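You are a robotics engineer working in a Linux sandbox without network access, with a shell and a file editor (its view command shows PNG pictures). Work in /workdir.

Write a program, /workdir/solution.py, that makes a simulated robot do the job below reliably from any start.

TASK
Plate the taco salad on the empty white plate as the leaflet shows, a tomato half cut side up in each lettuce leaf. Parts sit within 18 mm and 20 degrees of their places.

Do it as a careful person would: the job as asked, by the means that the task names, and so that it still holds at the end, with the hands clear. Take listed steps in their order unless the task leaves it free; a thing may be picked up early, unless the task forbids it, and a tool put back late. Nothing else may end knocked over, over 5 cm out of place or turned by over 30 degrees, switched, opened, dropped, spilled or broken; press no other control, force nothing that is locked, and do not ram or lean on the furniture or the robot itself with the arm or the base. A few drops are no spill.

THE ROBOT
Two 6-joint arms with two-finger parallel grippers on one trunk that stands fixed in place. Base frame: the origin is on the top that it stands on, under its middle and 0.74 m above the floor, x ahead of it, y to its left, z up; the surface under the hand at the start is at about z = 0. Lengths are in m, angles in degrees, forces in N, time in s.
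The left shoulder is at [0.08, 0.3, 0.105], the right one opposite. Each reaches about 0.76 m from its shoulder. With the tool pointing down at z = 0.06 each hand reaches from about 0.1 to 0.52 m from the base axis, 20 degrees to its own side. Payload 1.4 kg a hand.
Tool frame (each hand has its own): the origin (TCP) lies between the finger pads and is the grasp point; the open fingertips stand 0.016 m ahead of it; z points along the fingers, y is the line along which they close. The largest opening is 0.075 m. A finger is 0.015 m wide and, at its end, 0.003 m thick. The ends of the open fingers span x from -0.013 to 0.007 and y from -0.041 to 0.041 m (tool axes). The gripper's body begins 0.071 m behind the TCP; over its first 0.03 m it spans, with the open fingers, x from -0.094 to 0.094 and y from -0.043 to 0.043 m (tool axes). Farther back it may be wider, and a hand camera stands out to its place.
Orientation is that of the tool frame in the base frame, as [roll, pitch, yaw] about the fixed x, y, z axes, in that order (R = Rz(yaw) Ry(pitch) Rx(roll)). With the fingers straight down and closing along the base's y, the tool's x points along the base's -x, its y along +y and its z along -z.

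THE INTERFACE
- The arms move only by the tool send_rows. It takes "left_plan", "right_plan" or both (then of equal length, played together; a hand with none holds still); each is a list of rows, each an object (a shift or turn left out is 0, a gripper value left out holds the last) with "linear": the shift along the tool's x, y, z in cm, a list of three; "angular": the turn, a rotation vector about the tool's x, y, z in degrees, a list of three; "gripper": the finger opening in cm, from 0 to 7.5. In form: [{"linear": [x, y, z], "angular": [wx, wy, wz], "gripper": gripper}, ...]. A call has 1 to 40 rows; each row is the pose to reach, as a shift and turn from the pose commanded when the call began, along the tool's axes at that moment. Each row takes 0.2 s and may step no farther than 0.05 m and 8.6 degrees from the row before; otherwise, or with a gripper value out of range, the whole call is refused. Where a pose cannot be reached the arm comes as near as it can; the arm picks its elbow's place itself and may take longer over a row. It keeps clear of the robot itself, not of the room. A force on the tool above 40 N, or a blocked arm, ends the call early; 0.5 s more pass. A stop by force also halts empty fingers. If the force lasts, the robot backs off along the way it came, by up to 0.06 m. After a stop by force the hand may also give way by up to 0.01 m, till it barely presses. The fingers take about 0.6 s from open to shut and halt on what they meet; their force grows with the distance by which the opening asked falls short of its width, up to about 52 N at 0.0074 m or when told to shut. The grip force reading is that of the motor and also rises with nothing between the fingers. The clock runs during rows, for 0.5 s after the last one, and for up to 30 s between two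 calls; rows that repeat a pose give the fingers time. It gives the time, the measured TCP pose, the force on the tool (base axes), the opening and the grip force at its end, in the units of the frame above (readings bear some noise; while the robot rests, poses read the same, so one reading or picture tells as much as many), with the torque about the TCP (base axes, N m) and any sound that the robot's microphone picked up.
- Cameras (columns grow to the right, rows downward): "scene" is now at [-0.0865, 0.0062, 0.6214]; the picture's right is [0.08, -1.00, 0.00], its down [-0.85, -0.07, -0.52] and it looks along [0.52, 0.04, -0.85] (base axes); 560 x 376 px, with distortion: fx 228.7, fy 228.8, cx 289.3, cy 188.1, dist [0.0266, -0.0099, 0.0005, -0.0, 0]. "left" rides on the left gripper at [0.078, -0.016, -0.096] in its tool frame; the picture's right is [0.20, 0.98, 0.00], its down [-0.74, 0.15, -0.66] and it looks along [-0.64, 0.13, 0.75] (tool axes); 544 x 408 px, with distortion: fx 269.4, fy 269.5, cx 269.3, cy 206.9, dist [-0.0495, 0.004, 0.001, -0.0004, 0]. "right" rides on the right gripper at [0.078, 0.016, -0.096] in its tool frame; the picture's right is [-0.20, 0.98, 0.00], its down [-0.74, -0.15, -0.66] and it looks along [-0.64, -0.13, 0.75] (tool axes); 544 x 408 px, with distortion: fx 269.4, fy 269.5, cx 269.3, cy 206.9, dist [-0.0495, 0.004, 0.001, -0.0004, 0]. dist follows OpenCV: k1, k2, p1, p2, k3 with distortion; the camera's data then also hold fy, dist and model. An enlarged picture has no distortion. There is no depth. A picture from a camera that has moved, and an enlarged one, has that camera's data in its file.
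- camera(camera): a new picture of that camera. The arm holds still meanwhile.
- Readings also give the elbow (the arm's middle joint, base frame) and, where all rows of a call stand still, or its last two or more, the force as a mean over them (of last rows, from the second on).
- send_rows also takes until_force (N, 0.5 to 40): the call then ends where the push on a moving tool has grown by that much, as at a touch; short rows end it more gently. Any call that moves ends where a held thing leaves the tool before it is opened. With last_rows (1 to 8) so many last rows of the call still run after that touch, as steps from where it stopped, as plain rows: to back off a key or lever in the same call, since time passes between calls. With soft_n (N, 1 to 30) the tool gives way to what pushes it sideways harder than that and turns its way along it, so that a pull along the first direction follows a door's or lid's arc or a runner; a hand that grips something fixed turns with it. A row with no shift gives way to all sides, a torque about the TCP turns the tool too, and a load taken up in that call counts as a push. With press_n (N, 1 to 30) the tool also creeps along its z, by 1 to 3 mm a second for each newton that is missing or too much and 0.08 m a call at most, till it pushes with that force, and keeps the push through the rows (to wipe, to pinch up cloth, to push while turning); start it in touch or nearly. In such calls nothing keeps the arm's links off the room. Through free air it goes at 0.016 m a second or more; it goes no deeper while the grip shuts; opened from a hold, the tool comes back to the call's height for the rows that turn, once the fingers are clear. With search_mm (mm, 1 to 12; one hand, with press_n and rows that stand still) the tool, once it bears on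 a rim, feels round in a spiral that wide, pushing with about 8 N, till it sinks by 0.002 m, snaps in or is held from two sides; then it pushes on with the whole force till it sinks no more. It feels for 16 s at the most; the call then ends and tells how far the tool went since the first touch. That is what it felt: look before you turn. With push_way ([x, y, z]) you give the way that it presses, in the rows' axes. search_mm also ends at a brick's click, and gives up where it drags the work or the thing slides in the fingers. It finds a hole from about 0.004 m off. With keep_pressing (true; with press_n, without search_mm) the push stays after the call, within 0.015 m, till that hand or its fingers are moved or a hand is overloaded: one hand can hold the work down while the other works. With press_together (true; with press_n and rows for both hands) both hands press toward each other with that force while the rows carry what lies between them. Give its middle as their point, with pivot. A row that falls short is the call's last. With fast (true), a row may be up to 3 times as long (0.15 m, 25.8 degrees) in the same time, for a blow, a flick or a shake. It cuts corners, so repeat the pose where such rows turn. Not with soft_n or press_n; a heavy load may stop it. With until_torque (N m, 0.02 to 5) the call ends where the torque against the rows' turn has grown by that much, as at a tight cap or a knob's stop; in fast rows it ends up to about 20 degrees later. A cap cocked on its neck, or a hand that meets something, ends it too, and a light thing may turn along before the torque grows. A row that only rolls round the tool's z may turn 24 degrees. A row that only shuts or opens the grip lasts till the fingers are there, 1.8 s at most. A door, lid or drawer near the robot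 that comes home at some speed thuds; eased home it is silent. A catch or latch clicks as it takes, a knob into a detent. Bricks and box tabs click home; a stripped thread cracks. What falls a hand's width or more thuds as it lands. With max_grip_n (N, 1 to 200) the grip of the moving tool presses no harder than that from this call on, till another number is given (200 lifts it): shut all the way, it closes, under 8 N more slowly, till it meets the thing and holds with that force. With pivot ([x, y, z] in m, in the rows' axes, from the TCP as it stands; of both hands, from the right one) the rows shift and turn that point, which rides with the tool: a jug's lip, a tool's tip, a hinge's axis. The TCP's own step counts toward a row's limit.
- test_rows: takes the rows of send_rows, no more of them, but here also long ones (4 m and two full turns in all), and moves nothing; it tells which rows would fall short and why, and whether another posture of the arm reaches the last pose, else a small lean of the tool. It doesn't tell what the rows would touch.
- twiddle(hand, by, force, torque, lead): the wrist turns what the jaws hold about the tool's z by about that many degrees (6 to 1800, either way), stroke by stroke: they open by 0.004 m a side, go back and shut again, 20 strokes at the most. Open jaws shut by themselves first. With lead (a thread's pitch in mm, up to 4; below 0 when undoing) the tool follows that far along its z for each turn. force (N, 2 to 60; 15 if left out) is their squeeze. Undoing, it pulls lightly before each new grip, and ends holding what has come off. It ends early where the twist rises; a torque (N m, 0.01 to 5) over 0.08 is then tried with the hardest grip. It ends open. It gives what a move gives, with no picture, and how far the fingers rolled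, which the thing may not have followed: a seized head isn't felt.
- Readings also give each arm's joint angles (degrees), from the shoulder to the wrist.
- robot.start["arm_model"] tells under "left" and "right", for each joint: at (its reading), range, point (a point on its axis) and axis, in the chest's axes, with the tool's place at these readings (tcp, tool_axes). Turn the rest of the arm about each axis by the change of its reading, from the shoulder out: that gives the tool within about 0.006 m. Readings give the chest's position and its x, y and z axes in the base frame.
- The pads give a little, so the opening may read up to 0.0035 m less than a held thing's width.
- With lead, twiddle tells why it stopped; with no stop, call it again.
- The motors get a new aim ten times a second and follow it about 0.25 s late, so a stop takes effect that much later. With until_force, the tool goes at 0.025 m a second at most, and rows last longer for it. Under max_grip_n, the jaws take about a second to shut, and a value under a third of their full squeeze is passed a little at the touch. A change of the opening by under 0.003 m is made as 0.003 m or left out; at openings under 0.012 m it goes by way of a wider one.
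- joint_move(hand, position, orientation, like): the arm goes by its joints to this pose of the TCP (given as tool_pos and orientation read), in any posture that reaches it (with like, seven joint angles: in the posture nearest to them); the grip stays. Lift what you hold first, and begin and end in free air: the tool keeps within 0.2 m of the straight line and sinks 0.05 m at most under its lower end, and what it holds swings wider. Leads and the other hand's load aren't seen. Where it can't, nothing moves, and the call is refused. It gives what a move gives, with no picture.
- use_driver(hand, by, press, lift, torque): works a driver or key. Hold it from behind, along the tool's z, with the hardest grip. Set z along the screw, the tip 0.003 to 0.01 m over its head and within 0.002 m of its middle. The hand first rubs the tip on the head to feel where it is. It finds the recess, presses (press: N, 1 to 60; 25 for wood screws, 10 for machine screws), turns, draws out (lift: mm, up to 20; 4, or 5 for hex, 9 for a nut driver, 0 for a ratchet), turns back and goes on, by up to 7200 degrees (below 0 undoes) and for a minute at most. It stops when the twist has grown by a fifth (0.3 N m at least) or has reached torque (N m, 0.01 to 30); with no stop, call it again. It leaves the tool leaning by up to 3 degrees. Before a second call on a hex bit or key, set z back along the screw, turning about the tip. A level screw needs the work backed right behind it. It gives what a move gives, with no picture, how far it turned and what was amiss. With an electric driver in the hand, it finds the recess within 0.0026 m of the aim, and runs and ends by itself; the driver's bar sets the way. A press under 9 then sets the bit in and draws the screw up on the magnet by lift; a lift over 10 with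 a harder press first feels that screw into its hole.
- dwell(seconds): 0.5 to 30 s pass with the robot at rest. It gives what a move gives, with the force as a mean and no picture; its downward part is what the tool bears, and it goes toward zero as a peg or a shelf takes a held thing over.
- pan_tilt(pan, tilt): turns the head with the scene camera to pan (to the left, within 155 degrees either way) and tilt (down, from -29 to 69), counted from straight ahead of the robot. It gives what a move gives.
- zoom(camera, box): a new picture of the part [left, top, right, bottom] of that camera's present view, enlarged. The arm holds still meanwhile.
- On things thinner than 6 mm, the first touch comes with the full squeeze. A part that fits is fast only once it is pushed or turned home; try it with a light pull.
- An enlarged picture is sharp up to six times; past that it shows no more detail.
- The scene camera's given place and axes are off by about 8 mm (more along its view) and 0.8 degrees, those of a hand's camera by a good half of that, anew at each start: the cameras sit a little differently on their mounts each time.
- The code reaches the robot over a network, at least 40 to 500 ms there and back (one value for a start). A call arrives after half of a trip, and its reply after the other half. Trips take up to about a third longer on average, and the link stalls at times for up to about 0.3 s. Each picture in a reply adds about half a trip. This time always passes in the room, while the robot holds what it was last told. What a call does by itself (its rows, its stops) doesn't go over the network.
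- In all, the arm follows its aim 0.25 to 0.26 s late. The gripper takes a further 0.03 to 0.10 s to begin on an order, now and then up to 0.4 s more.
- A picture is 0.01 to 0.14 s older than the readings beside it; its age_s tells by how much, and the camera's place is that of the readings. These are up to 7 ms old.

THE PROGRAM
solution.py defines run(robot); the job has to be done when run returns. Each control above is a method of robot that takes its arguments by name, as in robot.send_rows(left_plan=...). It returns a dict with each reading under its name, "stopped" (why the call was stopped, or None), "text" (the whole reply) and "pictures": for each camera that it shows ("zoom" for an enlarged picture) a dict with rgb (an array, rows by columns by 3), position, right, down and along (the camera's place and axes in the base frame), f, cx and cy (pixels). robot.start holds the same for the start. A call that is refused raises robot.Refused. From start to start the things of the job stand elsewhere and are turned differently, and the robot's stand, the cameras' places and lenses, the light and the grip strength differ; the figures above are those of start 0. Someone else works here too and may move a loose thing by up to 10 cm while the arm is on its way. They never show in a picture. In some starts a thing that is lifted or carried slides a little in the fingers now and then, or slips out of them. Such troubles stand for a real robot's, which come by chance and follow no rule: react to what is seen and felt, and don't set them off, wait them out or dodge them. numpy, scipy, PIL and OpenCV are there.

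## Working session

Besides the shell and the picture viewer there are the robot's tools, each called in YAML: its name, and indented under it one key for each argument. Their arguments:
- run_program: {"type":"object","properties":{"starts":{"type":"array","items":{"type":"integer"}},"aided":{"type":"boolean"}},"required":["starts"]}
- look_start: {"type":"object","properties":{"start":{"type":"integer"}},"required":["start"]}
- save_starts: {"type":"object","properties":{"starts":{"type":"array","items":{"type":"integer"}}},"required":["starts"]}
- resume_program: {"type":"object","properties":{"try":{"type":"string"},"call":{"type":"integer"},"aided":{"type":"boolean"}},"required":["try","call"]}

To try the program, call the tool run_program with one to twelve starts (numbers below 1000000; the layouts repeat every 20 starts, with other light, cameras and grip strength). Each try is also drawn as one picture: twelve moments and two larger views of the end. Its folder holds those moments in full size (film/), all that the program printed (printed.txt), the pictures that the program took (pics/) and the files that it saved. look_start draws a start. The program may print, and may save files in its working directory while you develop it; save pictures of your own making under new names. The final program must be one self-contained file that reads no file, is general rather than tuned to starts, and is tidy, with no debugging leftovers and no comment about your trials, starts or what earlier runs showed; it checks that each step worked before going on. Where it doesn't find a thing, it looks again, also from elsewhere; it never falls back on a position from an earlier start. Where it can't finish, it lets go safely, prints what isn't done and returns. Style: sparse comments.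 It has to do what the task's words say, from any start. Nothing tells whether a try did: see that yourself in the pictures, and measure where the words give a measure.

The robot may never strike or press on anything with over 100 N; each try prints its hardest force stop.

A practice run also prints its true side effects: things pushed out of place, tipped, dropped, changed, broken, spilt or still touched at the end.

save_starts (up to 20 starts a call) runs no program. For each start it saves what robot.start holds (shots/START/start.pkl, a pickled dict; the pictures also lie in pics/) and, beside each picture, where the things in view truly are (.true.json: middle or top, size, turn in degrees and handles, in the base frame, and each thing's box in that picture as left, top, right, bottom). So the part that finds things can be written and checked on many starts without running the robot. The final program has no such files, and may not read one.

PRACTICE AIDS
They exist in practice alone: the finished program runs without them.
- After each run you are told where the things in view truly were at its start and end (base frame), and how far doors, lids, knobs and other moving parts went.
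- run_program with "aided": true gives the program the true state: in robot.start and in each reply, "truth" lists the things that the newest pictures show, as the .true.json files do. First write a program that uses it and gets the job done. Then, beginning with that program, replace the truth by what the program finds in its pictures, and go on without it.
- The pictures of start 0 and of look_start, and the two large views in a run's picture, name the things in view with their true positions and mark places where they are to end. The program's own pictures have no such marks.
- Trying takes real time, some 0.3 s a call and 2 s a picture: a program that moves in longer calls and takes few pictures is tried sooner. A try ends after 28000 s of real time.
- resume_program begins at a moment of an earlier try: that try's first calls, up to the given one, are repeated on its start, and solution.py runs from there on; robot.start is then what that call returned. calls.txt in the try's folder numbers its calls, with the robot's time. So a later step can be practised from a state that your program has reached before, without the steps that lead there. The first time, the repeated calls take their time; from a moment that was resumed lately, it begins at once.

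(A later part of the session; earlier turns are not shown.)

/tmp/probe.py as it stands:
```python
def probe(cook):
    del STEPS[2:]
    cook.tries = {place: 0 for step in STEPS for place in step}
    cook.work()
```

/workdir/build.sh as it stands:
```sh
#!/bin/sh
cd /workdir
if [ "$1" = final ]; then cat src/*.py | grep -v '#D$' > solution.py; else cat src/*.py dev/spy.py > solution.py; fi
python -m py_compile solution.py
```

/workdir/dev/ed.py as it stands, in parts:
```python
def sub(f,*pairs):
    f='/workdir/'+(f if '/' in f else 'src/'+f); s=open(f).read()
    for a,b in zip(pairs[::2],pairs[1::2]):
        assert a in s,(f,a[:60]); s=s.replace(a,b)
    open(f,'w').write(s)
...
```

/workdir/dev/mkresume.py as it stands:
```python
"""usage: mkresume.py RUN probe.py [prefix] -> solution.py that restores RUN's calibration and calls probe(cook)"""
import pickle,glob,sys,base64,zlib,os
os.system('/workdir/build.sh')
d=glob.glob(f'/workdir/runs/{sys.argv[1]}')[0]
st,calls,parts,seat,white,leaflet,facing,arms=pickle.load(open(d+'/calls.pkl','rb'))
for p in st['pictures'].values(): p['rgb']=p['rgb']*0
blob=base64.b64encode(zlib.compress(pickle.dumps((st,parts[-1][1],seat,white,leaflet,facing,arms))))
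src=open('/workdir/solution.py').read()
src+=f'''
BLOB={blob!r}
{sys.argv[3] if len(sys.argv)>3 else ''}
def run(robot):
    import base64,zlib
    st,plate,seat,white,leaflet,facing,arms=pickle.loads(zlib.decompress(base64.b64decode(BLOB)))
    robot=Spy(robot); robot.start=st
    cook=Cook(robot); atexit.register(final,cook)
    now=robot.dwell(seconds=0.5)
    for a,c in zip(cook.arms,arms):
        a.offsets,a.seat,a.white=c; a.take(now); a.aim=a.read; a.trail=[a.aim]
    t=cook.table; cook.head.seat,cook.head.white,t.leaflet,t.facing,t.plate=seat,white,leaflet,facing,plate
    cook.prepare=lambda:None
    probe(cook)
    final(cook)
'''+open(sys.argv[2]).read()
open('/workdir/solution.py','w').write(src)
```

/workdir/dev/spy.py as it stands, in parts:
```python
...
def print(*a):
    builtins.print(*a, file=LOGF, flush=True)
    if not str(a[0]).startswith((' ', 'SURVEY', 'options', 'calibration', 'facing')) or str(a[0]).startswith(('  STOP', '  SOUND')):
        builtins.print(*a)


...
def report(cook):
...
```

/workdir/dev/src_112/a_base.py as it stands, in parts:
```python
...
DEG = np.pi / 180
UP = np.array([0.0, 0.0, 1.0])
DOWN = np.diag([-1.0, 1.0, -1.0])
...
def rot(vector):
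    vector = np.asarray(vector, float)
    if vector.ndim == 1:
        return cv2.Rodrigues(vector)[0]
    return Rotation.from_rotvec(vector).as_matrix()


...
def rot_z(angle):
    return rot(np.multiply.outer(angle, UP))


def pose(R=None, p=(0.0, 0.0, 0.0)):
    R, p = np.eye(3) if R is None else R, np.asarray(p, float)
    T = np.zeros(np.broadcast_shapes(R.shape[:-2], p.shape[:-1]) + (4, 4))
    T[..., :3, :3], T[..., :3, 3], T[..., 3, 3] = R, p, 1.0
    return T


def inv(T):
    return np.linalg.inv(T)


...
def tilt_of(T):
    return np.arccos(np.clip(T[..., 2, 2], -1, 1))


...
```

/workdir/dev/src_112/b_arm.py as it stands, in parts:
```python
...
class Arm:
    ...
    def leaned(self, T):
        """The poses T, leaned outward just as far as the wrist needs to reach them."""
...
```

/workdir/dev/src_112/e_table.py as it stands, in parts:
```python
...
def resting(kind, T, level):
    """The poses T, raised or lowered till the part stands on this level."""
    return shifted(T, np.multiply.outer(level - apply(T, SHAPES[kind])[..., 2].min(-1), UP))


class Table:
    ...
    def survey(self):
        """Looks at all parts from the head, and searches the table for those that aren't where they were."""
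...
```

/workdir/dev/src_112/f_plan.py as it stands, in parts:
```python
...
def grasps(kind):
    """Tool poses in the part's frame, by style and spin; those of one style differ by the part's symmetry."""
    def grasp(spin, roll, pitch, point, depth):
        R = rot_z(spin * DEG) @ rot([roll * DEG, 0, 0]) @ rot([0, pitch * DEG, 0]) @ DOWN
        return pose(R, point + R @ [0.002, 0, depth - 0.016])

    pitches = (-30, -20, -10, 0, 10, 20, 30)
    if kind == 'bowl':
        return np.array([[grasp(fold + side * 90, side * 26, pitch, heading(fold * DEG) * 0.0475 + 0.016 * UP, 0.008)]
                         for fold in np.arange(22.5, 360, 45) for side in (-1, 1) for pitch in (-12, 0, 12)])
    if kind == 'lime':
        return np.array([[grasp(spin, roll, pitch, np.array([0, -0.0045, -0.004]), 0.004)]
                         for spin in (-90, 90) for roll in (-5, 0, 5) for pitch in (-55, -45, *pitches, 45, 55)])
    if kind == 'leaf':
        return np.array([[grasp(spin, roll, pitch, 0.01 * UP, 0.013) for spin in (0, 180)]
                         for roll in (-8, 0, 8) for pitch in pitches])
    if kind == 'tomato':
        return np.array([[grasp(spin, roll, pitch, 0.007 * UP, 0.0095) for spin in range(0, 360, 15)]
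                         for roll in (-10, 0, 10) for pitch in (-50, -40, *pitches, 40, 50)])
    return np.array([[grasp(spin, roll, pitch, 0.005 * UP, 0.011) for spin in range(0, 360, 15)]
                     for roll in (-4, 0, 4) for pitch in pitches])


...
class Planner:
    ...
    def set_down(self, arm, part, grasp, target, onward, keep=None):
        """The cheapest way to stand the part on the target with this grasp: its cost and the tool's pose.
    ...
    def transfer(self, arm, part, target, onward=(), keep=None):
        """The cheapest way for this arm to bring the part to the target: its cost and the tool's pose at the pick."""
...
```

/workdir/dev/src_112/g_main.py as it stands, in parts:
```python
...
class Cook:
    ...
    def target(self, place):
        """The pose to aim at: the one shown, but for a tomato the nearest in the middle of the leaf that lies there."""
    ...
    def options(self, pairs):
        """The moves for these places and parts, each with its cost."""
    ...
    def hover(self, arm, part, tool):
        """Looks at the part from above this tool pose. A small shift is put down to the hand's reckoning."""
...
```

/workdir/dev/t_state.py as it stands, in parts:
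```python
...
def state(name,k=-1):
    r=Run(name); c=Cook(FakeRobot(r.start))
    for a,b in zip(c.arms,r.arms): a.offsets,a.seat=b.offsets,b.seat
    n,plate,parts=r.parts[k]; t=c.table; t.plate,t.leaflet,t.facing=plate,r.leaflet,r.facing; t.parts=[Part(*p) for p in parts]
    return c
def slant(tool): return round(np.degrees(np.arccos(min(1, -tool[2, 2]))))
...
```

View /workdir/runs/112_start389/film.png

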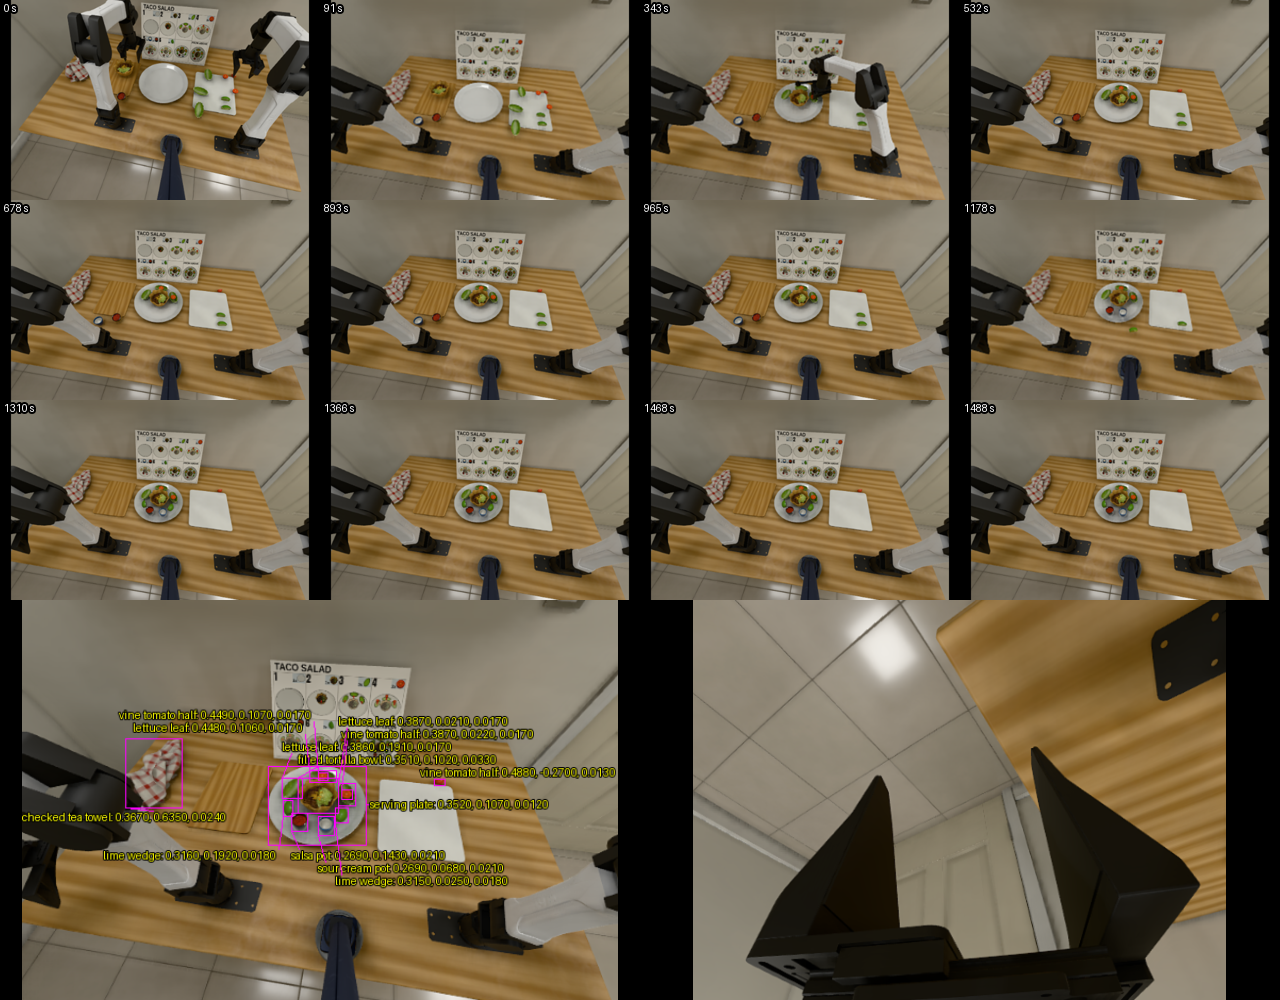

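```bash
cd /workdir/runs/112_start389; ls pics | grep png | sed -n 60,130p | tr '\n' ' '; sed -n 170,200p calls.txt
```

```text
199_zoom.png 211_right.png 222_right.png 224_scene.png 225_zoom.png 226_zoom.png 227_zoom.png 228_zoom.png 231_zoom.png 250_scene.png 251_zoom.png 252_zoom.png 253_zoom.png 254_zoom.png 255_zoom.png 256_zoom.png 257_zoom.png 258_zoom.png 261_zoom.png 264_scene.png 265_zoom.png 266_zoom.png 267_zoom.png 268_zoom.png 271_zoom.png 284_right.png 295_right.png 297_scene.png 298_zoom.png 299_zoom.png 300_zoom.png 301_zoom.png 304_zoom.png 306_scene.png 307_zoom.png 308_zoom.png 309_zoom.png 310_zoom.png 313_zoom.png 315_scene.png 316_zoom.png 317_zoom.png 318_zoom.png 319_zoom.png 322_zoom.png 324_scene.png 325_zoom.png 326_zoom.png 327_zoom.png 328_zoom.png 331_zoom.png 333_scene.png 334_zoom.png 335_zoom.png 336_zoom.png 337_zoom.png 340_zoom.png 342_scene.png 343_zoom.png 344_zoom.png 345_zoom.png 346_zoom.png 349_zoom.png 351_scene.png 352_zoom.png 353_zoom.png 354_zoom.png 355_zoom.png 358_zoom.png 360_scene.png 361_zoom.png 170 319.8 s zoom
171 321.9 s send_rows
172 323.5 s send_rows
173 324.8 s dwell
174 326.6 s send_rows
175 327.8 s send_rows
176 328.8 s send_rows
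177 329.8 s send_rows
178 330.8 s send_rows
179 334.7 s send_rows
180 336.0 s dwell
181 336.3 s camera
182 338.2 s send_rows
183 339.8 s send_rows
184 341.1 s dwell
185 342.9 s send_rows
186 344.1 s send_rows
187 345.1 s send_rows
188 347.1 s send_rows
189 348.7 s send_rows
190 350.0 s dwell
191 350.3 s camera
192 357.0 s send_rows
193 357.3 s camera
194 357.8 s zoom
195 359.1 s zoom
196 359.8 s zoom
197 360.7 s zoom
198 368.4 s send_rows
199 369.6 s dwell
200 369.9 s zoom
```

```bash
cd /workdir/runs/112_start389/pics; python -c "
from PIL import Image
n=['231_zoom','261_zoom','304_zoom','313_zoom','301_zoom','331_zoom']
im=Image.new('RGB',(1500,760))
for i,k in enumerate(n):
    a=Image.open(k+'.png'); a.thumbnail((500,380)); im.paste(a,(i%3*500,i//3*380))
im.save('/tmp/m.png')"
```

```text
(no output)
```

View /tmp/m.png

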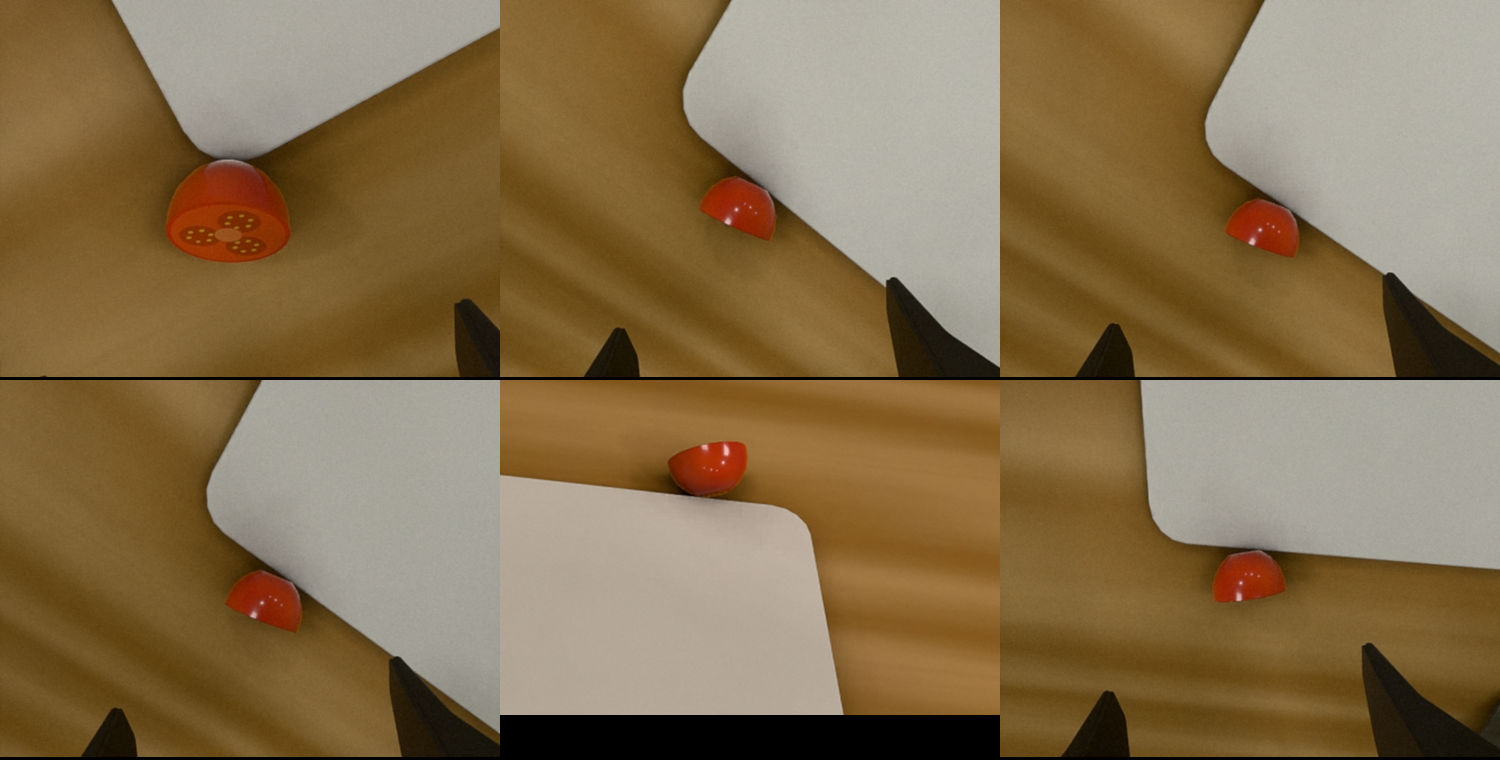

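```bash
cd /workdir; cat dev/spy.py; cat dev/ed.py; cat dev/t_state.py; cat dev/probes/one.py; grep -n '#D$' src/*.py | cut -c1-190
```

```text
import pickle, time, atexit
VIEWS = []
import builtins
LOGF = open('log.txt', 'w')


def print(*a):
    builtins.print(*a, file=LOGF, flush=True)
    if not str(a[0]).startswith((' ', 'SURVEY', 'options', 'calibration', 'facing')) or str(a[0]).startswith(('  STOP', '  SOUND')):
        builtins.print(*a)


def score(things, facing):
    plate = np.array([t for t in things if t['name'] == 'serving plate'][0]['centre'])
    out = []
    for step in STEPS:
        for kind, b in step:
            a = facing + (b or 0) * DEG
            spot = plate + (b is not None) * CIRCLE * heading(np.array(a))
            c = [t for t in things if KIND.get(t['name']) == kind]
            if not c:
                out.append(kind[:3] + '?')
                continue
            t = min(c, key=lambda t: np.linalg.norm((t['centre'] - spot)[:2]))
            turn = wrap(t['yaw'] - (a + FACING[kind]) / DEG, 180 if kind == 'leaf' else 360) if kind in FACING else None
            out.append(f"{kind[:3]}{np.linalg.norm((t['centre'] - spot)[:2]) * 1e3:.0f}" + (f"/{turn:.0f}" if turn is not None else '') + (f"t{t['tilt']}" if t.get('tilt', 0) > 3 else ''))
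    return ' '.join(out)


def keep_view(label, view, part, before, arm):
    VIEWS.append(dict(label=label, view=dict(view.__dict__), kind=part.kind, T=part.T, before=before, tool=arm.tool, width=arm.width, side=arm.side, truth=TRUE['things'], n=TRUE['robot'].n))


np.set_printoptions(linewidth=200, suppress=True, precision=1, legacy='1.25')
VERB = 1
TRUE = {'things': [], 'robot': None, 'calls': []}
KIND = {'filled tortilla bowl': 'bowl', 'salsa pot': 'salsa', 'sour cream pot': 'sour cream', 'lettuce leaf': 'leaf', 'vine tomato half': 'tomato', 'lime wedge': 'lime'}


def log(*a, level=1):
    if level <= VERB:
        print(*[np.round(x, 2) if isinstance(x, tuple) and x and isinstance(x[0], float) and 0 else ('(%.2f %.2f)' % x if isinstance(x, tuple) and x and isinstance(x[0], (float, np.floating)) else x) for x in a])


class Spy:
    def __init__(self, robot):
        self.r, self.start, self.Refused = robot, robot.start, robot.Refused
        self.n = 0
        TRUE['robot'] = self

    def __getattr__(self, name):
        def call(**k):
            reply = getattr(self.r, name)(**k)
            self.n += 1
            if reply.get('truth') and reply.get('pictures'):
                TRUE['things'] = reply['truth']
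            if reply.get('stopped'):
                print('  STOP', self.n, reply['stopped'])
            for line in reply['text'].split('\n'):
                if 'sound' in line or 'heard' in line:
                    print('  SOUND', self.n, line)
            TRUE['calls'].append((name, k, {a: b for a, b in reply.items() if a != 'text'}))
            return reply
        return call


def truth_of(part):
    near = [t for t in TRUE['things'] if KIND.get(t['name']) == part.kind]
    if not near:
        return ''
    t = min(near, key=lambda t: np.linalg.norm(np.array(t['centre']) - part.T[:3, 3]))
    return f"| err {(part.T[:3, 3] - t['centre']) * 1e3} yaw {wrap(yaw_of(part.T) / DEG - t['yaw'], 180):.0f} ttilt {t['tilt']} z {t['centre'][2]}"


def report(cook):
    t = cook.table
    out = []
    for place in cook.tries:
        p = cook.occupant(place, 2)
        if p:
            out.append(f"{place[0][:3]}{cook.fault(p, place)*10:.0f}/{p.verdict[0]*10:.0f}")
    TRUE.setdefault('parts', []).append((TRUE['robot'].n, t.plate, [(p.kind, p.T) for p in t.parts]))
    worst = max(t.parts, key=lambda p: p.verdict[0])
    print('SURVEY', TRUE['robot'].n, len(t.parts), t.missing() or '', 'worst', worst.kind, round(worst.verdict[0], 2), ' '.join(out))


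def final(cook):
    atexit.unregister(final)
    pickle.dump(VIEWS, open('views.pkl', 'wb'))
    pickle.dump((dict(TRUE['robot'].start), TRUE['calls'], TRUE.get('parts'), cook.head.seat, cook.head.white, cook.table.leaflet, cook.table.facing, [(a.offsets, a.seat, a.white) for a in cook.arms]), open('calls.pkl', 'wb'))
    print('FINAL tries', {k: round(v, 1) for k, v in cook.tries.items() if v > 1.3}, 'cpu', round(time.process_time()))
    if TRUE['things'] and cook.table.facing is not None:
        cook.head.look()
        print('SCORE', score(TRUE['things'], round(cook.table.facing / (15 * DEG)) * 15 * DEG))


def slant(tool):
    return round(np.degrees(np.arccos(min(1, -tool[2, 2]))))
def sub(f,*pairs):
    f='/workdir/'+(f if '/' in f else 'src/'+f); s=open(f).read()
    for a,b in zip(pairs[::2],pairs[1::2]):
        assert a in s,(f,a[:60]); s=s.replace(a,b)
    open(f,'w').write(s)
def cut(f,a,b,new):
    f='/workdir/'+(f if '/' in f else 'src/'+f); s=open(f).read(); i=s.index(a); j=s.index(b,i) if b else len(s); open(f,'w').write(s[:i]+new+s[j:])
from rep import *
import lib; lib.VERB=0
def state(name,k=-1):
    r=Run(name); c=Cook(FakeRobot(r.start))
    for a,b in zip(c.arms,r.arms): a.offsets,a.seat=b.offsets,b.seat
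    n,plate,parts=r.parts[k]; t=c.table; t.plate,t.leaflet,t.facing=plate,r.leaflet,r.facing; t.parts=[Part(*p) for p in parts]
    return c
def slant(tool): return round(np.degrees(np.arccos(min(1, -tool[2, 2]))))
def explain(c,arm,part,tg,tool):
    P=c.planner; s=arm.slack(tool[None]); rooms=P.hand_rooms(tool[None],WIDTH[part.kind]+.007,part,tg)[:,0]
    return f"tilt {slant(tool)} slack {np.degrees(s[1][0]):.1f} body {P.body_room(tool)*1e3:.0f} room {rooms.min()*1e3:.1f}#{rooms.argmin()} q {np.round(arm.chain.inverse(tool)/DEG)}"
if __name__=='__main__':
    c=state('109_start359'); P=c.planner; place=('lime',-115); tg=c.target(place)
    part=[p for p in c.table.parts if p.kind=='lime' and not c.table.on_plate(p.T)][0]
    print('target',tg[:3,3]*1e3,yaw_of(tg)/DEG,'part',part.T[:3,3]*1e3,yaw_of(part.T)/DEG,[a.offsets/DEG for a in c.arms])
    print(c.arms[0].chain.limits/DEG)
    for arm in c.arms:
        print(arm.side,'transfer',P.transfer(arm,part,tg)[0])
        res=[]
        for i,g in enumerate(GRASPS['lime'][:,0]):
            cost,tool=P.set_down(arm,part,g,tg,False); res.append((cost,i,tool))
        for cost,i,tool in sorted(res,key=lambda x:x[0])[:6]:
            pick=part.T@GRASPS['lime'][i,0]
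            pc=P.costs(arm,pick[None],0,WIDTH['lime']+.011,part,part.T,0,0.006)[0]
            print('  style',i,'put %.1f'%cost,explain(c,arm,part,tg,tool),'| pick %.1f'%pc,explain(c,arm,part,part.T,pick))

def probe(cook):
    global STEPS, VERB
    VERB = 2
    del STEPS[3:]
    try:
        cook.work()
        cook.park()
    except Trouble as t:
        print('gave up', t)
src/a_base.py:101:    height_doubt = 0  #D
src/b_arm.py:79:        self.reply = reply  #D
src/b_arm.py:182:                log('  SHORT', [line for line in reply['text'].split('\n') if 'out of reach' in line])  #D
src/b_arm.py:227:        log('  retrace', len(self.trail), len(poses))  #D
src/b_arm.py:242:        log('  miss', miss * 1e3, np.degrees(rotvec(self.tool[:3, :3] @ near[:3, :3].T)), level=2)  #D
src/b_arm.py:249:        log('  at', rest * 1e3, self.reply[self.side + '_contact_force'], self.reply['stopped'], level=2)  #D
src/b_arm.py:251:            log('  blocked', rest * 1e3)  #D
src/b_arm.py:256:            log('  miss', miss * 1e3, rest * 1e3, 'then', (self.tool[:3, 3] - goal[:3, 3]) * 1e3)  #D
src/b_arm.py:260:            log('  relieved', round(high * 1e3, 1), (self.tool[:3, 3] - goal[:3, 3]) * 1e3)  #D
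src/b_arm.py:276:            log('  touch', self.width * 1e3, self.squeeze)  #D
src/c_vision.py:245:            self.shown = shown  #D
src/d_calib.py:164:    log('calibration', fit.x[:6] * 1e3, [(np.degrees(y[2:8]), y[8:11] * 1e3) for y in fit.x[6:].reshape(-1, 14)], fit.cost)  #D
src/e_table.py:21:        self.seen, self.verdict = None, (0.0, 0.0)  #D
src/e_table.py:140:            log('  perch', perch, round(misfit, 2), 'against', part.perch, round(verdict, 2))  #D
src/e_table.py:144:        part.verdict = verdict, share  #D
src/e_table.py:209:        log('  try', kind, T[:3, 3] * 1e3, round(scores.min(), 2), round(verdict, 2), round(matcher.in_sight(kind, T), 2), level=2)  #D
src/e_table.py:221:            part.verdict = verdict, 1  #D
src/e_table.py:256:                    log('  lost', part.kind, part.T[:3, 3] * 1e3, part.verdict)  #D
src/f_plan.py:234:        log('  detour', costs.argmin(), round(costs[0], 2), round(costs.min(), 2), level=1 if costs.argmin() else 2)  #D
src/g_main.py:76:        log('facing', table.facing / DEG, round(yaw_of(table.leaflet) / DEG, 1), 'plate', table.plate * 1e3)  #D
src/g_main.py:155:        log('options', [(round(o[0], 1), o[1][1], o[3].side[0], o[4] is not None) for o in options[:2]])  #D
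src/g_main.py:177:            self.cost = cost  #D
src/g_main.py:183:            log('  refused', round(cost, 1), round(self.planner.body_room(tool) * 1e3))  #D
src/g_main.py:201:        log('  hover', part.kind, seen, part.verdict, 'shift', (part.T - before)[:3, 3] * 1e3, 'z', round(part.points[:, 2].min() * 1e3, 1), 'tilt', round(tilt_of(part.T) /
src/g_main.py:202:        keep_view('hover', matcher.view, part, before, arm)  #D
src/g_main.py:236:        log('  shut', held, arm.width, arm.squeeze, 'tilt', slant(tool), 'opening', round(opening * 1e3), 'elbow', round(arm.chain.inverse(tool)[2] / DEG))  #D
src/g_main.py:256:        log('  in hand', round(verdict, 2), arm.tool[:3, :3].T @ (T - expected)[:3, 3] * 1e3, np.degrees(arm.tool[:3, :3].T @ rotvec(T[:3, :3] @ expected[:3, :3].T)), arm.w
src/g_main.py:257:        keep_view('hand', view, Part(part.kind, T), expected, arm)  #D
src/g_main.py:287:        log('  rim', counts, due, error * 1e3)  #D
src/g_main.py:301:                log('  leaf', round(verdict, 2), round(matcher.in_sight('leaf', T), 2), round(error * 1e3, 1))  #D
src/g_main.py:309:            log('  set down', round(self.cost, 1), 'tilt', slant(tool), 'lean', round(tilt_of(tool @ inv(grasp)) / DEG), 'off', ((tool @ inv(grasp)) - target)[:3, 3] * 1e3,
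src/g_main.py:330:        log('  put', part.verdict, (part.T - target)[:3, 3] * 1e3, 'yaw', round(wrap(yaw_of(part.T) - yaw_of(target), np.pi) / DEG), 'tilt', round(tilt_of(part.T) / DEG), t
src/g_main.py:331:        keep_view('put', view, part, target, arm)  #D
src/g_main.py:397:            report(self)  #D
src/g_main.py:424:        log('  not astride', arm.width, arm.squeeze)  #D
src/g_main.py:427:    log('  narrowed', arm.width, arm.squeeze)  #D
src/g_main.py:431:        log('  canted', arm.width, arm.squeeze)  #D
src/g_main.py:452:    robot = Spy(robot)  #D
src/g_main.py:454:    atexit.register(final, cook)  #D
src/g_main.py:467:    final(cook)  #D
```

```bash
cd /workdir; ./build.sh; echo "del STEPS[:]" >> solution.py
```

```text
(no output)
```

run_program:
  starts: [389]
  aided: true

```text
start 389: the program ran to its end; ended at 96 s after 46 calls; force stops 0; side effects: none; picture: runs/113_start389/film.png
truly, at the start (base frame, m): serving plate middle [0.352, 0.107, 0.012], turned -89.0 degrees; filled tortilla bowl middle [0.386, 0.355, 0.034], turned -163.0 degrees; salsa pot middle [0.203, 0.31, 0.019], turned -92.0 degrees; lettuce leaf middle [0.209, -0.113, 0.015], turned 0.0 degrees; vine tomato half middle [0.463, -0.256, 0.015], turned -76.0 degrees; lettuce leaf middle [0.325, -0.114, 0.018], turned 77.0 degrees; vine tomato half middle [0.485, -0.308, 0.01], turned 95.0 degrees; lettuce leaf middle [0.456, -0.152, 0.018], turned 9.0 degrees; vine tomato half middle [0.366, -0.308, 0.015], turned -75.0 degrees; lime wedge middle [0.311, -0.255, 0.019], turned -90.0 degrees; lime wedge middle [0.256, -0.255, 0.019], turned -84.0 degrees; prep board middle [0.35, 0.375, 0.004], turned -90.0 degrees; prep board middle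 [0.35, -0.195, 0.004], turned -90.0 degrees; plating leaflet middle [0.629, 0.085, 0.133], turned -88.0 degrees; checked tea towel middle [0.367, 0.635, 0.024], its own corners [[0.404, 0.584, 0.001], [0.246, 0.652, 0.001], [0.293, 0.568, 0.001], [0.553, 0.699, 0.001]], 17% lying open
truly, at the end (base frame, m): serving plate middle [0.352, 0.107, 0.012], turned -89.0 degrees; filled tortilla bowl middle [0.386, 0.355, 0.034], turned -163.0 degrees; salsa pot middle [0.203, 0.31, 0.019], turned -92.0 degrees; sour cream pot middle [0.171, 0.4, 0.015], turned 47.0 degrees; lettuce leaf middle [0.209, -0.113, 0.015], turned 0.0 degrees; vine tomato half middle [0.463, -0.256, 0.015], turned -76.0 degrees; lettuce leaf middle [0.325, -0.114, 0.018], turned 77.0 degrees; vine tomato half middle [0.485, -0.308, 0.01], turned 95.0 degrees; lettuce leaf middle [0.456, -0.152, 0.018], turned 9.0 degrees; vine tomato half middle [0.366, -0.308, 0.015], turned -75.0 degrees; lime wedge middle [0.311, -0.255, 0.019], turned -90.0 degrees; lime wedge middle [0.256, -0.255, 0.019], turned -84.0 degrees; checked tea towel middle [0.367, 0.635, 0.024], its own corners [[0.404, 0.584, 0.001], [0.246, 0.652, 0.001], [0.293, 0.568, 0.001], [0.553, 0.699, 0.001]], 17% lying open
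The taco salad is plated.
FINAL tries {} cpu 17
SCORE
```

```bash
cd /workdir/dev; cat > probes/tipped.py <<'E'

def probe(cook):
    for a in cook.arms: a.parked, a.trail = True, [a.aim]
    cook.table.survey()
    report(cook)
    print('truth', [(np.round(t['centre'], 3), t['tilt'], {k: v for k, v in t.items() if k not in ('name', 'centre', 'tilt')}) for t in TRUE['things'] if 'tomato' in t['name']])
    print('seen', [(p.T[:3, 3] * 1e3, p.T[:3, 2] * 100) for p in cook.table.parts if p.kind == 'tomato'])
    for p in cook.table.parts:
        if p.kind == 'tomato' and p.T[1, 3] < -0.2 and p.T[0, 3] > 0.47:
            arm = cook.arms[1]
            for yaw in (0, 1.0, -1.0):
                tool = arm.leaned(pose(rot_z(yaw) @ DOWN, p.T[:3, 3]))
                cook.hover(arm, p, tool)
                print('seen', p.T[:3, 3] * 1e3, p.T[:3, 2] * 100)
    report(cook)
E
python mkresume.py 113_start389 probes/tipped.py
```

```text
(no output)
```

resume_program:
  try: "112_start389"
  call: 216
  aided: true

```text
start 389: the program ran to its end; ended at 432 s after 21 calls; force stops 0; side effects: none; picture: runs/114_start389/film.png
truly, at the start (base frame, m): serving plate middle [0.352, 0.107, 0.012], turned -89.0 degrees; filled tortilla bowl middle [0.386, 0.355, 0.034], turned -163.0 degrees; salsa pot middle [0.203, 0.31, 0.019], turned -92.0 degrees; lettuce leaf middle [0.209, -0.113, 0.015], turned 0.0 degrees; vine tomato half middle [0.463, -0.256, 0.015], turned -76.0 degrees; lettuce leaf middle [0.325, -0.114, 0.018], turned 77.0 degrees; vine tomato half middle [0.485, -0.308, 0.01], turned 95.0 degrees; lettuce leaf middle [0.456, -0.152, 0.018], turned 9.0 degrees; vine tomato half middle [0.366, -0.308, 0.015], turned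 -75.0 degrees; lime wedge middle [0.311, -0.255, 0.019], turned -90.0 degrees; lime wedge middle [0.256, -0.255, 0.019], turned -84.0 degrees; prep board middle [0.35, 0.375, 0.004], turned -90.0 degrees; prep board middle [0.35, -0.195, 0.004], turned -90.0 degrees; plating leaflet middle [0.629, 0.085, 0.133], turned -88.0 degrees; checked tea towel middle [0.367, 0.635, 0.024], its own corners [[0.404, 0.584, 0.001], [0.246, 0.652, 0.001], [0.293, 0.568, 0.001], [0.553, 0.699, 0.001]], 17% lying open
truly, at the end (base frame, m): serving plate middle [0.352, 0.107, 0.012], turned -89.0 degrees; filled tortilla bowl middle [0.351, 0.102, 0.033], turned -90.0 degrees; salsa pot middle [0.203, 0.31, 0.019], turned -92.0 degrees; sour cream pot middle [0.171, 0.4, 0.015], turned 47.0 degrees; lettuce leaf middle [0.384, 0.191, 0.017], turned 161.0 degrees; vine tomato half middle [0.387, 0.022, 0.017], turned -153.0 degrees; lettuce leaf middle [0.448, 0.106, 0.017], turned -92.0 degrees; vine tomato half middle [0.488, -0.27, 0.013], turned 85.0 degrees; lettuce leaf middle [0.387, 0.021, 0.017], turned 22.0 degrees; vine tomato half middle [0.366, -0.308, 0.015], turned -75.0 degrees; lime wedge middle [0.311, -0.255, 0.019], turned -90.0 degrees; lime wedge middle [0.256, -0.255, 0.019], turned -84.0 degrees; prep board middle [0.35, -0.195, 0.004], turned -90.0 degrees; plating leaflet middle [0.629, 0.085, 0.133], turned -88.0 degrees; checked tea towel middle [0.367, 0.635, 0.024], its own corners [[0.404, 0.584, 0.001], [0.246, 0.652, 0.001], [0.293, 0.568, 0.001], [0.553, 0.699, 0.001]], 17% lying open
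truth [(array([0.4, 0. , 0. ]), 0, {'size': [0.031, 0.031, 0.016], 'yaw': -153.0, 'foot_top_z': [0.009, 0.025]}), (array([ 0.5, -0.3,  0. ]), 71, {'size': [0.031, 0.031, 0.016], 'yaw': 85.0, 'foot_top_z': [-0.01, 0.036]}), (array([ 0.4, -0.3,  0. ]), 0, {'size': [0.031, 0.031, 0.016], 'yaw': -75.0, 'foot_top_z': [0.007, 0.023]})]
seen [(array([ 366. , -309.2,   16.2]), array([  0.,   0., 100.])), (array([ 485.5, -272.6,   16.4]), array([55.1, 42.6, 71.7])), (array([390.7,  17.6,  16.7]), array([  0.,   0., 100.]))]
seen [ 485.5 -272.6   14. ] [82.9 24.5 50.3]
seen [ 485.5 -272.6   13.9] [84.8 16.7 50.3]
seen [ 485.5 -272.6   10. ] [98.2 11.5 14.8]
FINAL tries {} cpu 10
SCORE bow5/0 lea5/-2 lea2/3 lea2/0 tom102 tom169 tom1 sou344 sal179t12 lim444/-115 lim280/115
```

```bash
cd /workdir/dev; cat rep.py | head -60; cat lib.py | head -30; cat t_mc.py; grep -n "def set_down" -A28 ../src/f_plan.py
```

```text
from t_views import *
class Run:
    def __init__(s,name):
        s.dir=sorted(glob.glob(f'/workdir/runs/{name}')or glob.glob(f'/workdir/runs/{name}*'))[0]
        s.start,s.calls,s.parts,s.seat,s.white,s.leaflet,s.facing,arms=pickle.load(open(s.dir+'/calls.pkl','rb'))
        s.arms=[Arm(FakeRobot(s.start),side) for side in('left','right')]
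        for a,c in zip(s.arms,arms): a.offsets,a.seat,a.white=c
    def head(s,n):
        """view of call n (1-based)"""
        full=[View(c[2]['pictures']['scene']) for c in s.calls[:n] if c[0]=='camera' and c[1]['camera']=='scene'][-1]
        v=View(list(s.calls[n-1][2]['pictures'].values())[0],s.white); v.T=full.given@s.seat@inv(full.given)@v.given; return v
    def survey(s,k):
        n,plate,parts=s.parts[k]; i=n
        while s.calls[i-1][0]=='zoom': i-=1
        return [s.head(j) for j in range(i,n+1)],plate,[Part(*p) for p in parts]
def overlay(v,parts,mask=None,k=1.5):
    im=cv2.resize(np.ascontiguousarray(v.rgb),None,fx=k,fy=k,interpolation=cv2.INTER_CUBIC)
    if mask is not None: cv2.drawContours(im,cv2.findContours(cv2.resize(mask.astype(np.uint8),None,fx=k,fy=k,interpolation=cv2.INTER_NEAREST),cv2.RETR_LIST,cv2.CHAIN_APPROX_NONE)[0],-1,(255,255,0),1)
    for p in parts: cv2.polylines(im,[cv2.convexHull(np.clip((v.project(p.points)+.5)*k,-5000,5000).astype(np.int32))],True,(255,0,255),1)
    return im
import pickle,glob,sys,os
for _f in sorted(glob.glob('/workdir/src/[a-y]_*.py')): exec(compile(open(_f).read(),_f,'exec'))
VERB=1
def log(*a,level=1):
    if level<=VERB: print(*a)
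np.set_printoptions(linewidth=200,suppress=True,precision=1,legacy='1.25')
def load(run): return pickle.load(open(glob.glob(f'/workdir/runs/{run}*/rec.pkl')[0],'rb'))
def sheet(ims,cols,size,name='/tmp/a.png'):
    ims=[cv2.resize(np.ascontiguousarray(i[...,::-1]),size,interpolation=cv2.INTER_AREA) for i in ims]
    while len(ims)%cols: ims.append(ims[0]*0)
    cv2.imwrite(name,np.vstack([np.hstack(ims[i:i+cols]) for i in range(0,len(ims),cols)]))
class FakeRobot:
    def __init__(s,st): s.start=st
RUNS=['006_start0']+['007_start%d'%s for s in (1,2,7,9,12,14,15,16,17)]
def loadr(run): return pickle.load(open(f'/workdir/runs/{run}/rec.pkl','rb'))
def white(rec,st,cam):
    r=[r for r in rec if r['cam']==cam and r['what'] in('all','calib')][0]
    v=View(r['pic']); m=v.cover(ring(0.08,0)+np.array(st['truth'][0]['centre']))&(v.rgb.max(2)>70)
    return np.median(v.rgb[m],0)
KIND={'filled tortilla bowl':'bowl','salsa pot':'salsa','sour cream pot':'sour cream','lettuce leaf':'leaf','vine tomato half':'tomato','lime wedge':'lime'}
def calibrated(run):
    """views with calibrated poses, truth shifted into the calibration's frame"""
    st,rec=loadr(run); seat,c=pickle.load(open(f'/tmp/cal_{run}.pkl','rb'))
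    arms={s:Arm(FakeRobot(st),s) for s in c}; full=View(rec[0]['pic']); out=[]
    for r in rec:
        v=View(r['pic'])
        if r['cam']=='scene': v.T=full.given@seat@inv(full.given)@v.given
        else:
            a=arms[r['cam']]; v.tool=a.true_pose(r['read'],c[a.side][0]); v.T=v.tool@c[a.side][1]@inv(r['read'])@v.given
        v.white=white(rec,st,r['cam']); r['view']=v
"""planner-only Monte Carlo: python t_mc.py SRC_DIR first count"""
import pickle,glob,sys,os,json,time
for _f in sorted(glob.glob(sys.argv[1]+'/[a-y]_*.py')): exec(compile(open(_f).read(),_f,'exec'))
def log(*a,level=1): pass
from multiprocessing import Pool
KIND={'filled tortilla bowl':'bowl','salsa pot':'salsa','sour cream pot':'sour cream','lettuce leaf':'leaf','vine tomato half':'tomato','lime wedge':'lime'}
class FakeRobot:
    def __init__(s,st): s.start=st
def setup(s):
    T=json.load(open(glob.glob(f'/workdir/shots/{s}/pics/*scene*.true.json')[0])); T=T if isinstance(T,list) else T.get('things',T)
    st=pickle.load(open(f'/workdir/shots/{s}/start.pkl','rb')); c=Cook(FakeRobot(st)); t=c.table
    g=lambda n:[x for x in T if x['name']==n][0]
    t.plate=np.array(g('serving plate')['centre'])*[1,1,0]; L=g('plating leaflet')
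    t.leaflet=pose(rot_z(np.radians(L['yaw']+90)),np.array(L['centre'])*[1,1,0])@pose(p=[-.095,0,0])
    t.facing=np.radians(-45 if s==14 else 0)
    for x in T:
        if x['name'] in KIND: t.parts.append(Part(KIND[x['name']],pose(rot_z(np.radians(x['yaw'])),x['centre'])))
    return c
def free(c,p,T):
    t=c.table; r=max(FOOTPRINT[p.kind])
    return (gap(T,pose(p=t.plate))>.15+r and all(o is p or gap(o.T,T)>r+max(FOOTPRINT[o.kind])+.005 for o in t.parts) and t.possible(T[:3,3]) and T[0,3]>.04
        and np.linalg.norm(T[:2,3])>.05+r and all(np.linalg.norm(T[:2,3]-a.chain.base[:2])>.09+r for a in c.arms) and apply(inv(t.leaflet),T[:3,3])[0]<-r+.3*(abs(apply(inv(t.leaflet),T[:3,3])[1])>.26))
def one(n):
    rng=np.random.default_rng(n); c=setup(n%20); t=c.table; t0=time.process_time(); out=[]; note=''
    for a in c.arms: a.offsets=rng.normal(0,[.8,.5,.4,1.5,1.5,1.5])*DEG
    if n>=20:
        for _ in range(50):
            new=t.plate+rng.uniform(.03,.1)*heading(np.array(rng.uniform(0,6.3)))
            if all(gap(p.T,pose(p=new))>.15+min(FOOTPRINT[p.kind]) for p in t.parts) and apply(inv(t.leaflet),new)[0]<-.15 and np.linalg.norm(new)>.21: t.plate=new; note='P'; break
        p=t.parts[rng.integers(len(t.parts))]
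        for _ in range(50):
            T=pose(rot_z(rng.normal(0,.4))@p.T[:3,:3],p.T[:3,3]+rng.uniform(.03,.1)*heading(np.array(rng.uniform(0,6.3))))
            if free(c,p,T): p.T=T; note+=p.kind[:3]; break
    moves=0; worst=0
    for _ in range(40):
        pl=c.open_places()
        if not pl: break
        ch=c.choose(pl)
        if ch is None: c.tries[pl[0]]=9; out.append('none'+pl[0][0][:3]); continue
        place,part,arm,stop=ch
        tg,fr=(c.target(place),()) if stop is None else stop if isinstance(stop,tuple) else (stop,True)
        cost,tool=c.planner.transfer(arm,part,tg,fr)
        if cost>80: out.append(f'FAIL{part.kind[:3]}{place[1]}@{part.T[0,3]:.2f},{part.T[1,3]:.2f}'); c.tries[place]=9; continue
        grasp=inv(part.T)@tool; c2,end=c.planner.set_down(arm,part,grasp,tg,fr); P=end@inv(grasp)
        if cost>7.5 or stop is not None: out.append(f"{part.kind[:3]}{'' if stop is None else '~'}{arm.side[0].upper()}{cost:.0f}")
        part.stops+=stop is not None; moves+=1; worst=max(worst,cost)
        part.T=resting(part.kind,pose(rot_z(yaw_of(P)+rng.normal(0,.04)),P[:3,3]+rng.normal(0,.002,3)),apply(tg,SHAPES[part.kind])[:,2].min())
    return n,note,moves,worst,time.process_time()-t0,out
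if __name__=='__main__':
    res=Pool(2).map(one,range(int(sys.argv[2]),int(sys.argv[2])+int(sys.argv[3])),1)
    for n,note,moves,worst,cpu,out in res:
        if len(sys.argv)>4 or any('FAIL' in o for o in out) or worst>20: print(n,note,moves,f'{cpu:.0f}s',' '.join(out))
    print('fails',sum(any('FAIL' in o for o in r[5]) for r in res),'moves %.2f'%np.mean([r[2] for r in res]),'worst>15',sum(r[3]>15 for r in res),'cpu %.0f'%np.mean([r[4] for r in res]))
146:    def set_down(self, arm, part, grasp, target, onward, keep=None):
147-        """The cheapest way to stand the part on the target with this grasp: its cost and the tool's pose.
148-
149-        If the target is only a stop on the way, onward has a cost for each spin that the part may get there.
150-        Given a planned pose to keep near, it may twist and lean more, as the grasp is never quite the planned one."""
151-        kind, width, lean = part.kind, WIDTH[part.kind], LEAN[part.kind]
152-        spins = SPINS if onward or kind not in PERIOD else np.arange(0, 359 * DEG, PERIOD[kind])
153-        twists, sizes = np.zeros(1), [lean / 2, lean] if lean else []
154-        if keep is not None:
155-            twists, sizes = np.radians([0] if spins is SPINS else [0, -6, 6]), [*sizes, lean + 3, lean + 7]
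156-        leans = np.vstack([[0, 0, 0], *(ring(size * DEG, 0, count=8) for size in sizes)])
157-        nudges = np.zeros((1, 3))
158-        if kind in ('leaf', 'lime') and not onward:
159-            nudges = np.vstack([nudges, ring(0.0035, 0, count=8)]) @ target[:3, :3].T
160-        level = apply(target, SHAPES[kind])[:, 2].min()
161-        turns = target[:3, :3] @ rot_z(np.add.outer(spins, twists).ravel())
162-        poses = resting(kind, pose(rot(leans) @ turns[:, None], target[:3, 3]), level)
163-        poses = shifted(poses[:, :, None], nudges)
164-        turning = np.add.outer(onward or 0 * spins, 2.0 * (twists != 0))
165-        leaning = 1.5 * (np.linalg.norm(leans, axis=1) / (max(lean, 4) * DEG)) ** 2
166-        extra = (turning.reshape(-1, 1, 1) + leaning[:, None] + 0.7 * nudges.any(1)).ravel()
167-        tools = poses.reshape(-1, 4, 4) @ grasp
168-        extra = extra + turn_from(keep, tools) + self.shunned(arm, tools, target)
169-        cost = self.costs(arm, tools, extra, width + 0.007, part, target, level, 0.005)
170-        return cost.min(), tools[cost.argmin()]
171-
172-    def transfer(self, arm, part, target, onward=(), keep=None):
173-        """The cheapest way for this arm to bring the part to the target: its cost and the tool's pose at the pick."""
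174-        styles = GRASPS[part.kind]
```

```bash
cd /workdir/dev; cat > e.py <<'E'
from ed import *
sub('f_plan.py',
"""        return np.array([[grasp(spin, roll, pitch, 0.007 * UP, 0.0095) for spin in range(0, 360, 15)]
                         for roll in (-10, 0, 10) for pitch in (-50, -40, *pitches, 40, 50)])
""",
"""        styles = [(roll, pitch, 0.007 * UP, 0.0095) for roll in (-10, 0, 10) for pitch in range(-50, 51, 10)]
        styles += [(0, side * pitch, 0.007 * UP, 0.0095) for side in (-1, 1) for pitch in (65, 80)]
        styles += [(0, side * pitch, 0.004 * UP, -0.002) for side in (-1, 1) for pitch in (135, 145)]
        return np.array([[grasp(spin, *style) for spin in range(0, 360, 15)] for style in styles])
""",
"""        leans = np.vstack([[0, 0, 0], *(ring""",
"""        if kind == 'tomato' and onward:
            # Let go of on its round side, it rights itself.
            sizes = [*sizes, *(size for size in range(35, 100, 15) if size * DEG < tilt_of(grasp @ DOWN_POSE))]
        leans = np.vstack([[0, 0, 0], *(ring""".replace("tilt_of(grasp @ DOWN_POSE)","np.arccos(-grasp[2, 2])"))
E
python e.py; cat > t_tip.py <<'E'
from t_state import *
import time
c=state('114_start389'); P=c.planner
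part=[p for p in c.table.parts if p.kind=='tomato' and p.T[0,3]>.47][0]
for xy in ([.488,-.27],[.35,-.2],[.2,-.12]):
  for tilt,az in ((45,0),(71,0),(71,90),(71,180),(85,0),(180,0)):
    part.T=resting('tomato',pose(rot_z(az*DEG)@rot([0,tilt*DEG,0]),[*xy,0]),0); t0=time.time()
    place=('tomato',68); o=sorted(c.options([(place,part,c.target(place))]),key=lambda o:o[0])[0]
    cost,_,_,arm,stop=o; tg,on=stop or (c.target(place),())
    c1,tool=P.transfer(arm,part,tg,on); g=inv(part.T)@tool; c2,end=P.set_down(arm,part,g,tg,on)
    print(xy,tilt,az,'%.1f %.1f'%(cost,c1),arm.side,'stop' if stop else '','pick slant',slant(tool),'put slant',slant(end),'lean %.0f'%(tilt_of(end@inv(g))/DEG),'%.1fs'%(time.time()-t0))
E
python t_tip.py
```

```text
[0.488, -0.27] 45 0 12.1 8.4 right  pick slant 8 put slant 32 lean 20 0.7s
[0.488, -0.27] 71 0 22.3 12.5 right stop pick slant 9 put slant 31 lean 50 0.5s
[0.488, -0.27] 71 90 12.5 8.8 right  pick slant 31 put slant 31 lean 10 0.9s
[0.488, -0.27] 71 180 14.1 4.3 right stop pick slant 31 put slant 30 lean 10 0.7s
[0.488, -0.27] 85 0 68.0 58.1 right stop pick slant 50 put slant 41 lean 95 0.5s
[0.488, -0.27] 180 0 61.5 51.6 right stop pick slant 45 put slant 41 lean 95 0.5s
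[0.35, -0.2] 45 0 9.2 6.1 right  pick slant 5 put slant 31 lean 10 0.9s
[0.35, -0.2] 71 0 12.7 9.6 right  pick slant 22 put slant 32 lean 20 0.7s
[0.35, -0.2] 71 90 11.1 8.0 right  pick slant 31 put slant 31 lean 10 0.9s
[0.35, -0.2] 71 180 10.3 7.2 left  pick slant 31 put slant 31 lean 10 0.9s
[0.35, -0.2] 85 0 16.9 7.7 right stop pick slant 20 put slant 30 lean 35 0.6s
[0.35, -0.2] 180 0 60.9 51.6 left stop pick slant 45 put slant 41 lean 95 0.6s
[0.2, -0.12] 45 0 5.9 3.1 left  pick slant 23 put slant 12 lean 10 1.0s
[0.2, -0.12] 71 0 8.5 5.6 left  pick slant 22 put slant 32 lean 20 1.1s
[0.2, -0.12] 71 90 10.9 8.0 left  pick slant 41 put slant 12 lean 20 1.0s
[0.2, -0.12] 71 180 8.5 5.6 left  pick slant 22 put slant 32 lean 20 1.6s
[0.2, -0.12] 85 0 14.6 11.8 right  pick slant 35 put slant 32 lean 20 0.8s
[0.2, -0.12] 180 0 60.6 51.6 left stop pick slant 45 put slant 41 lean 95 0.6s
```

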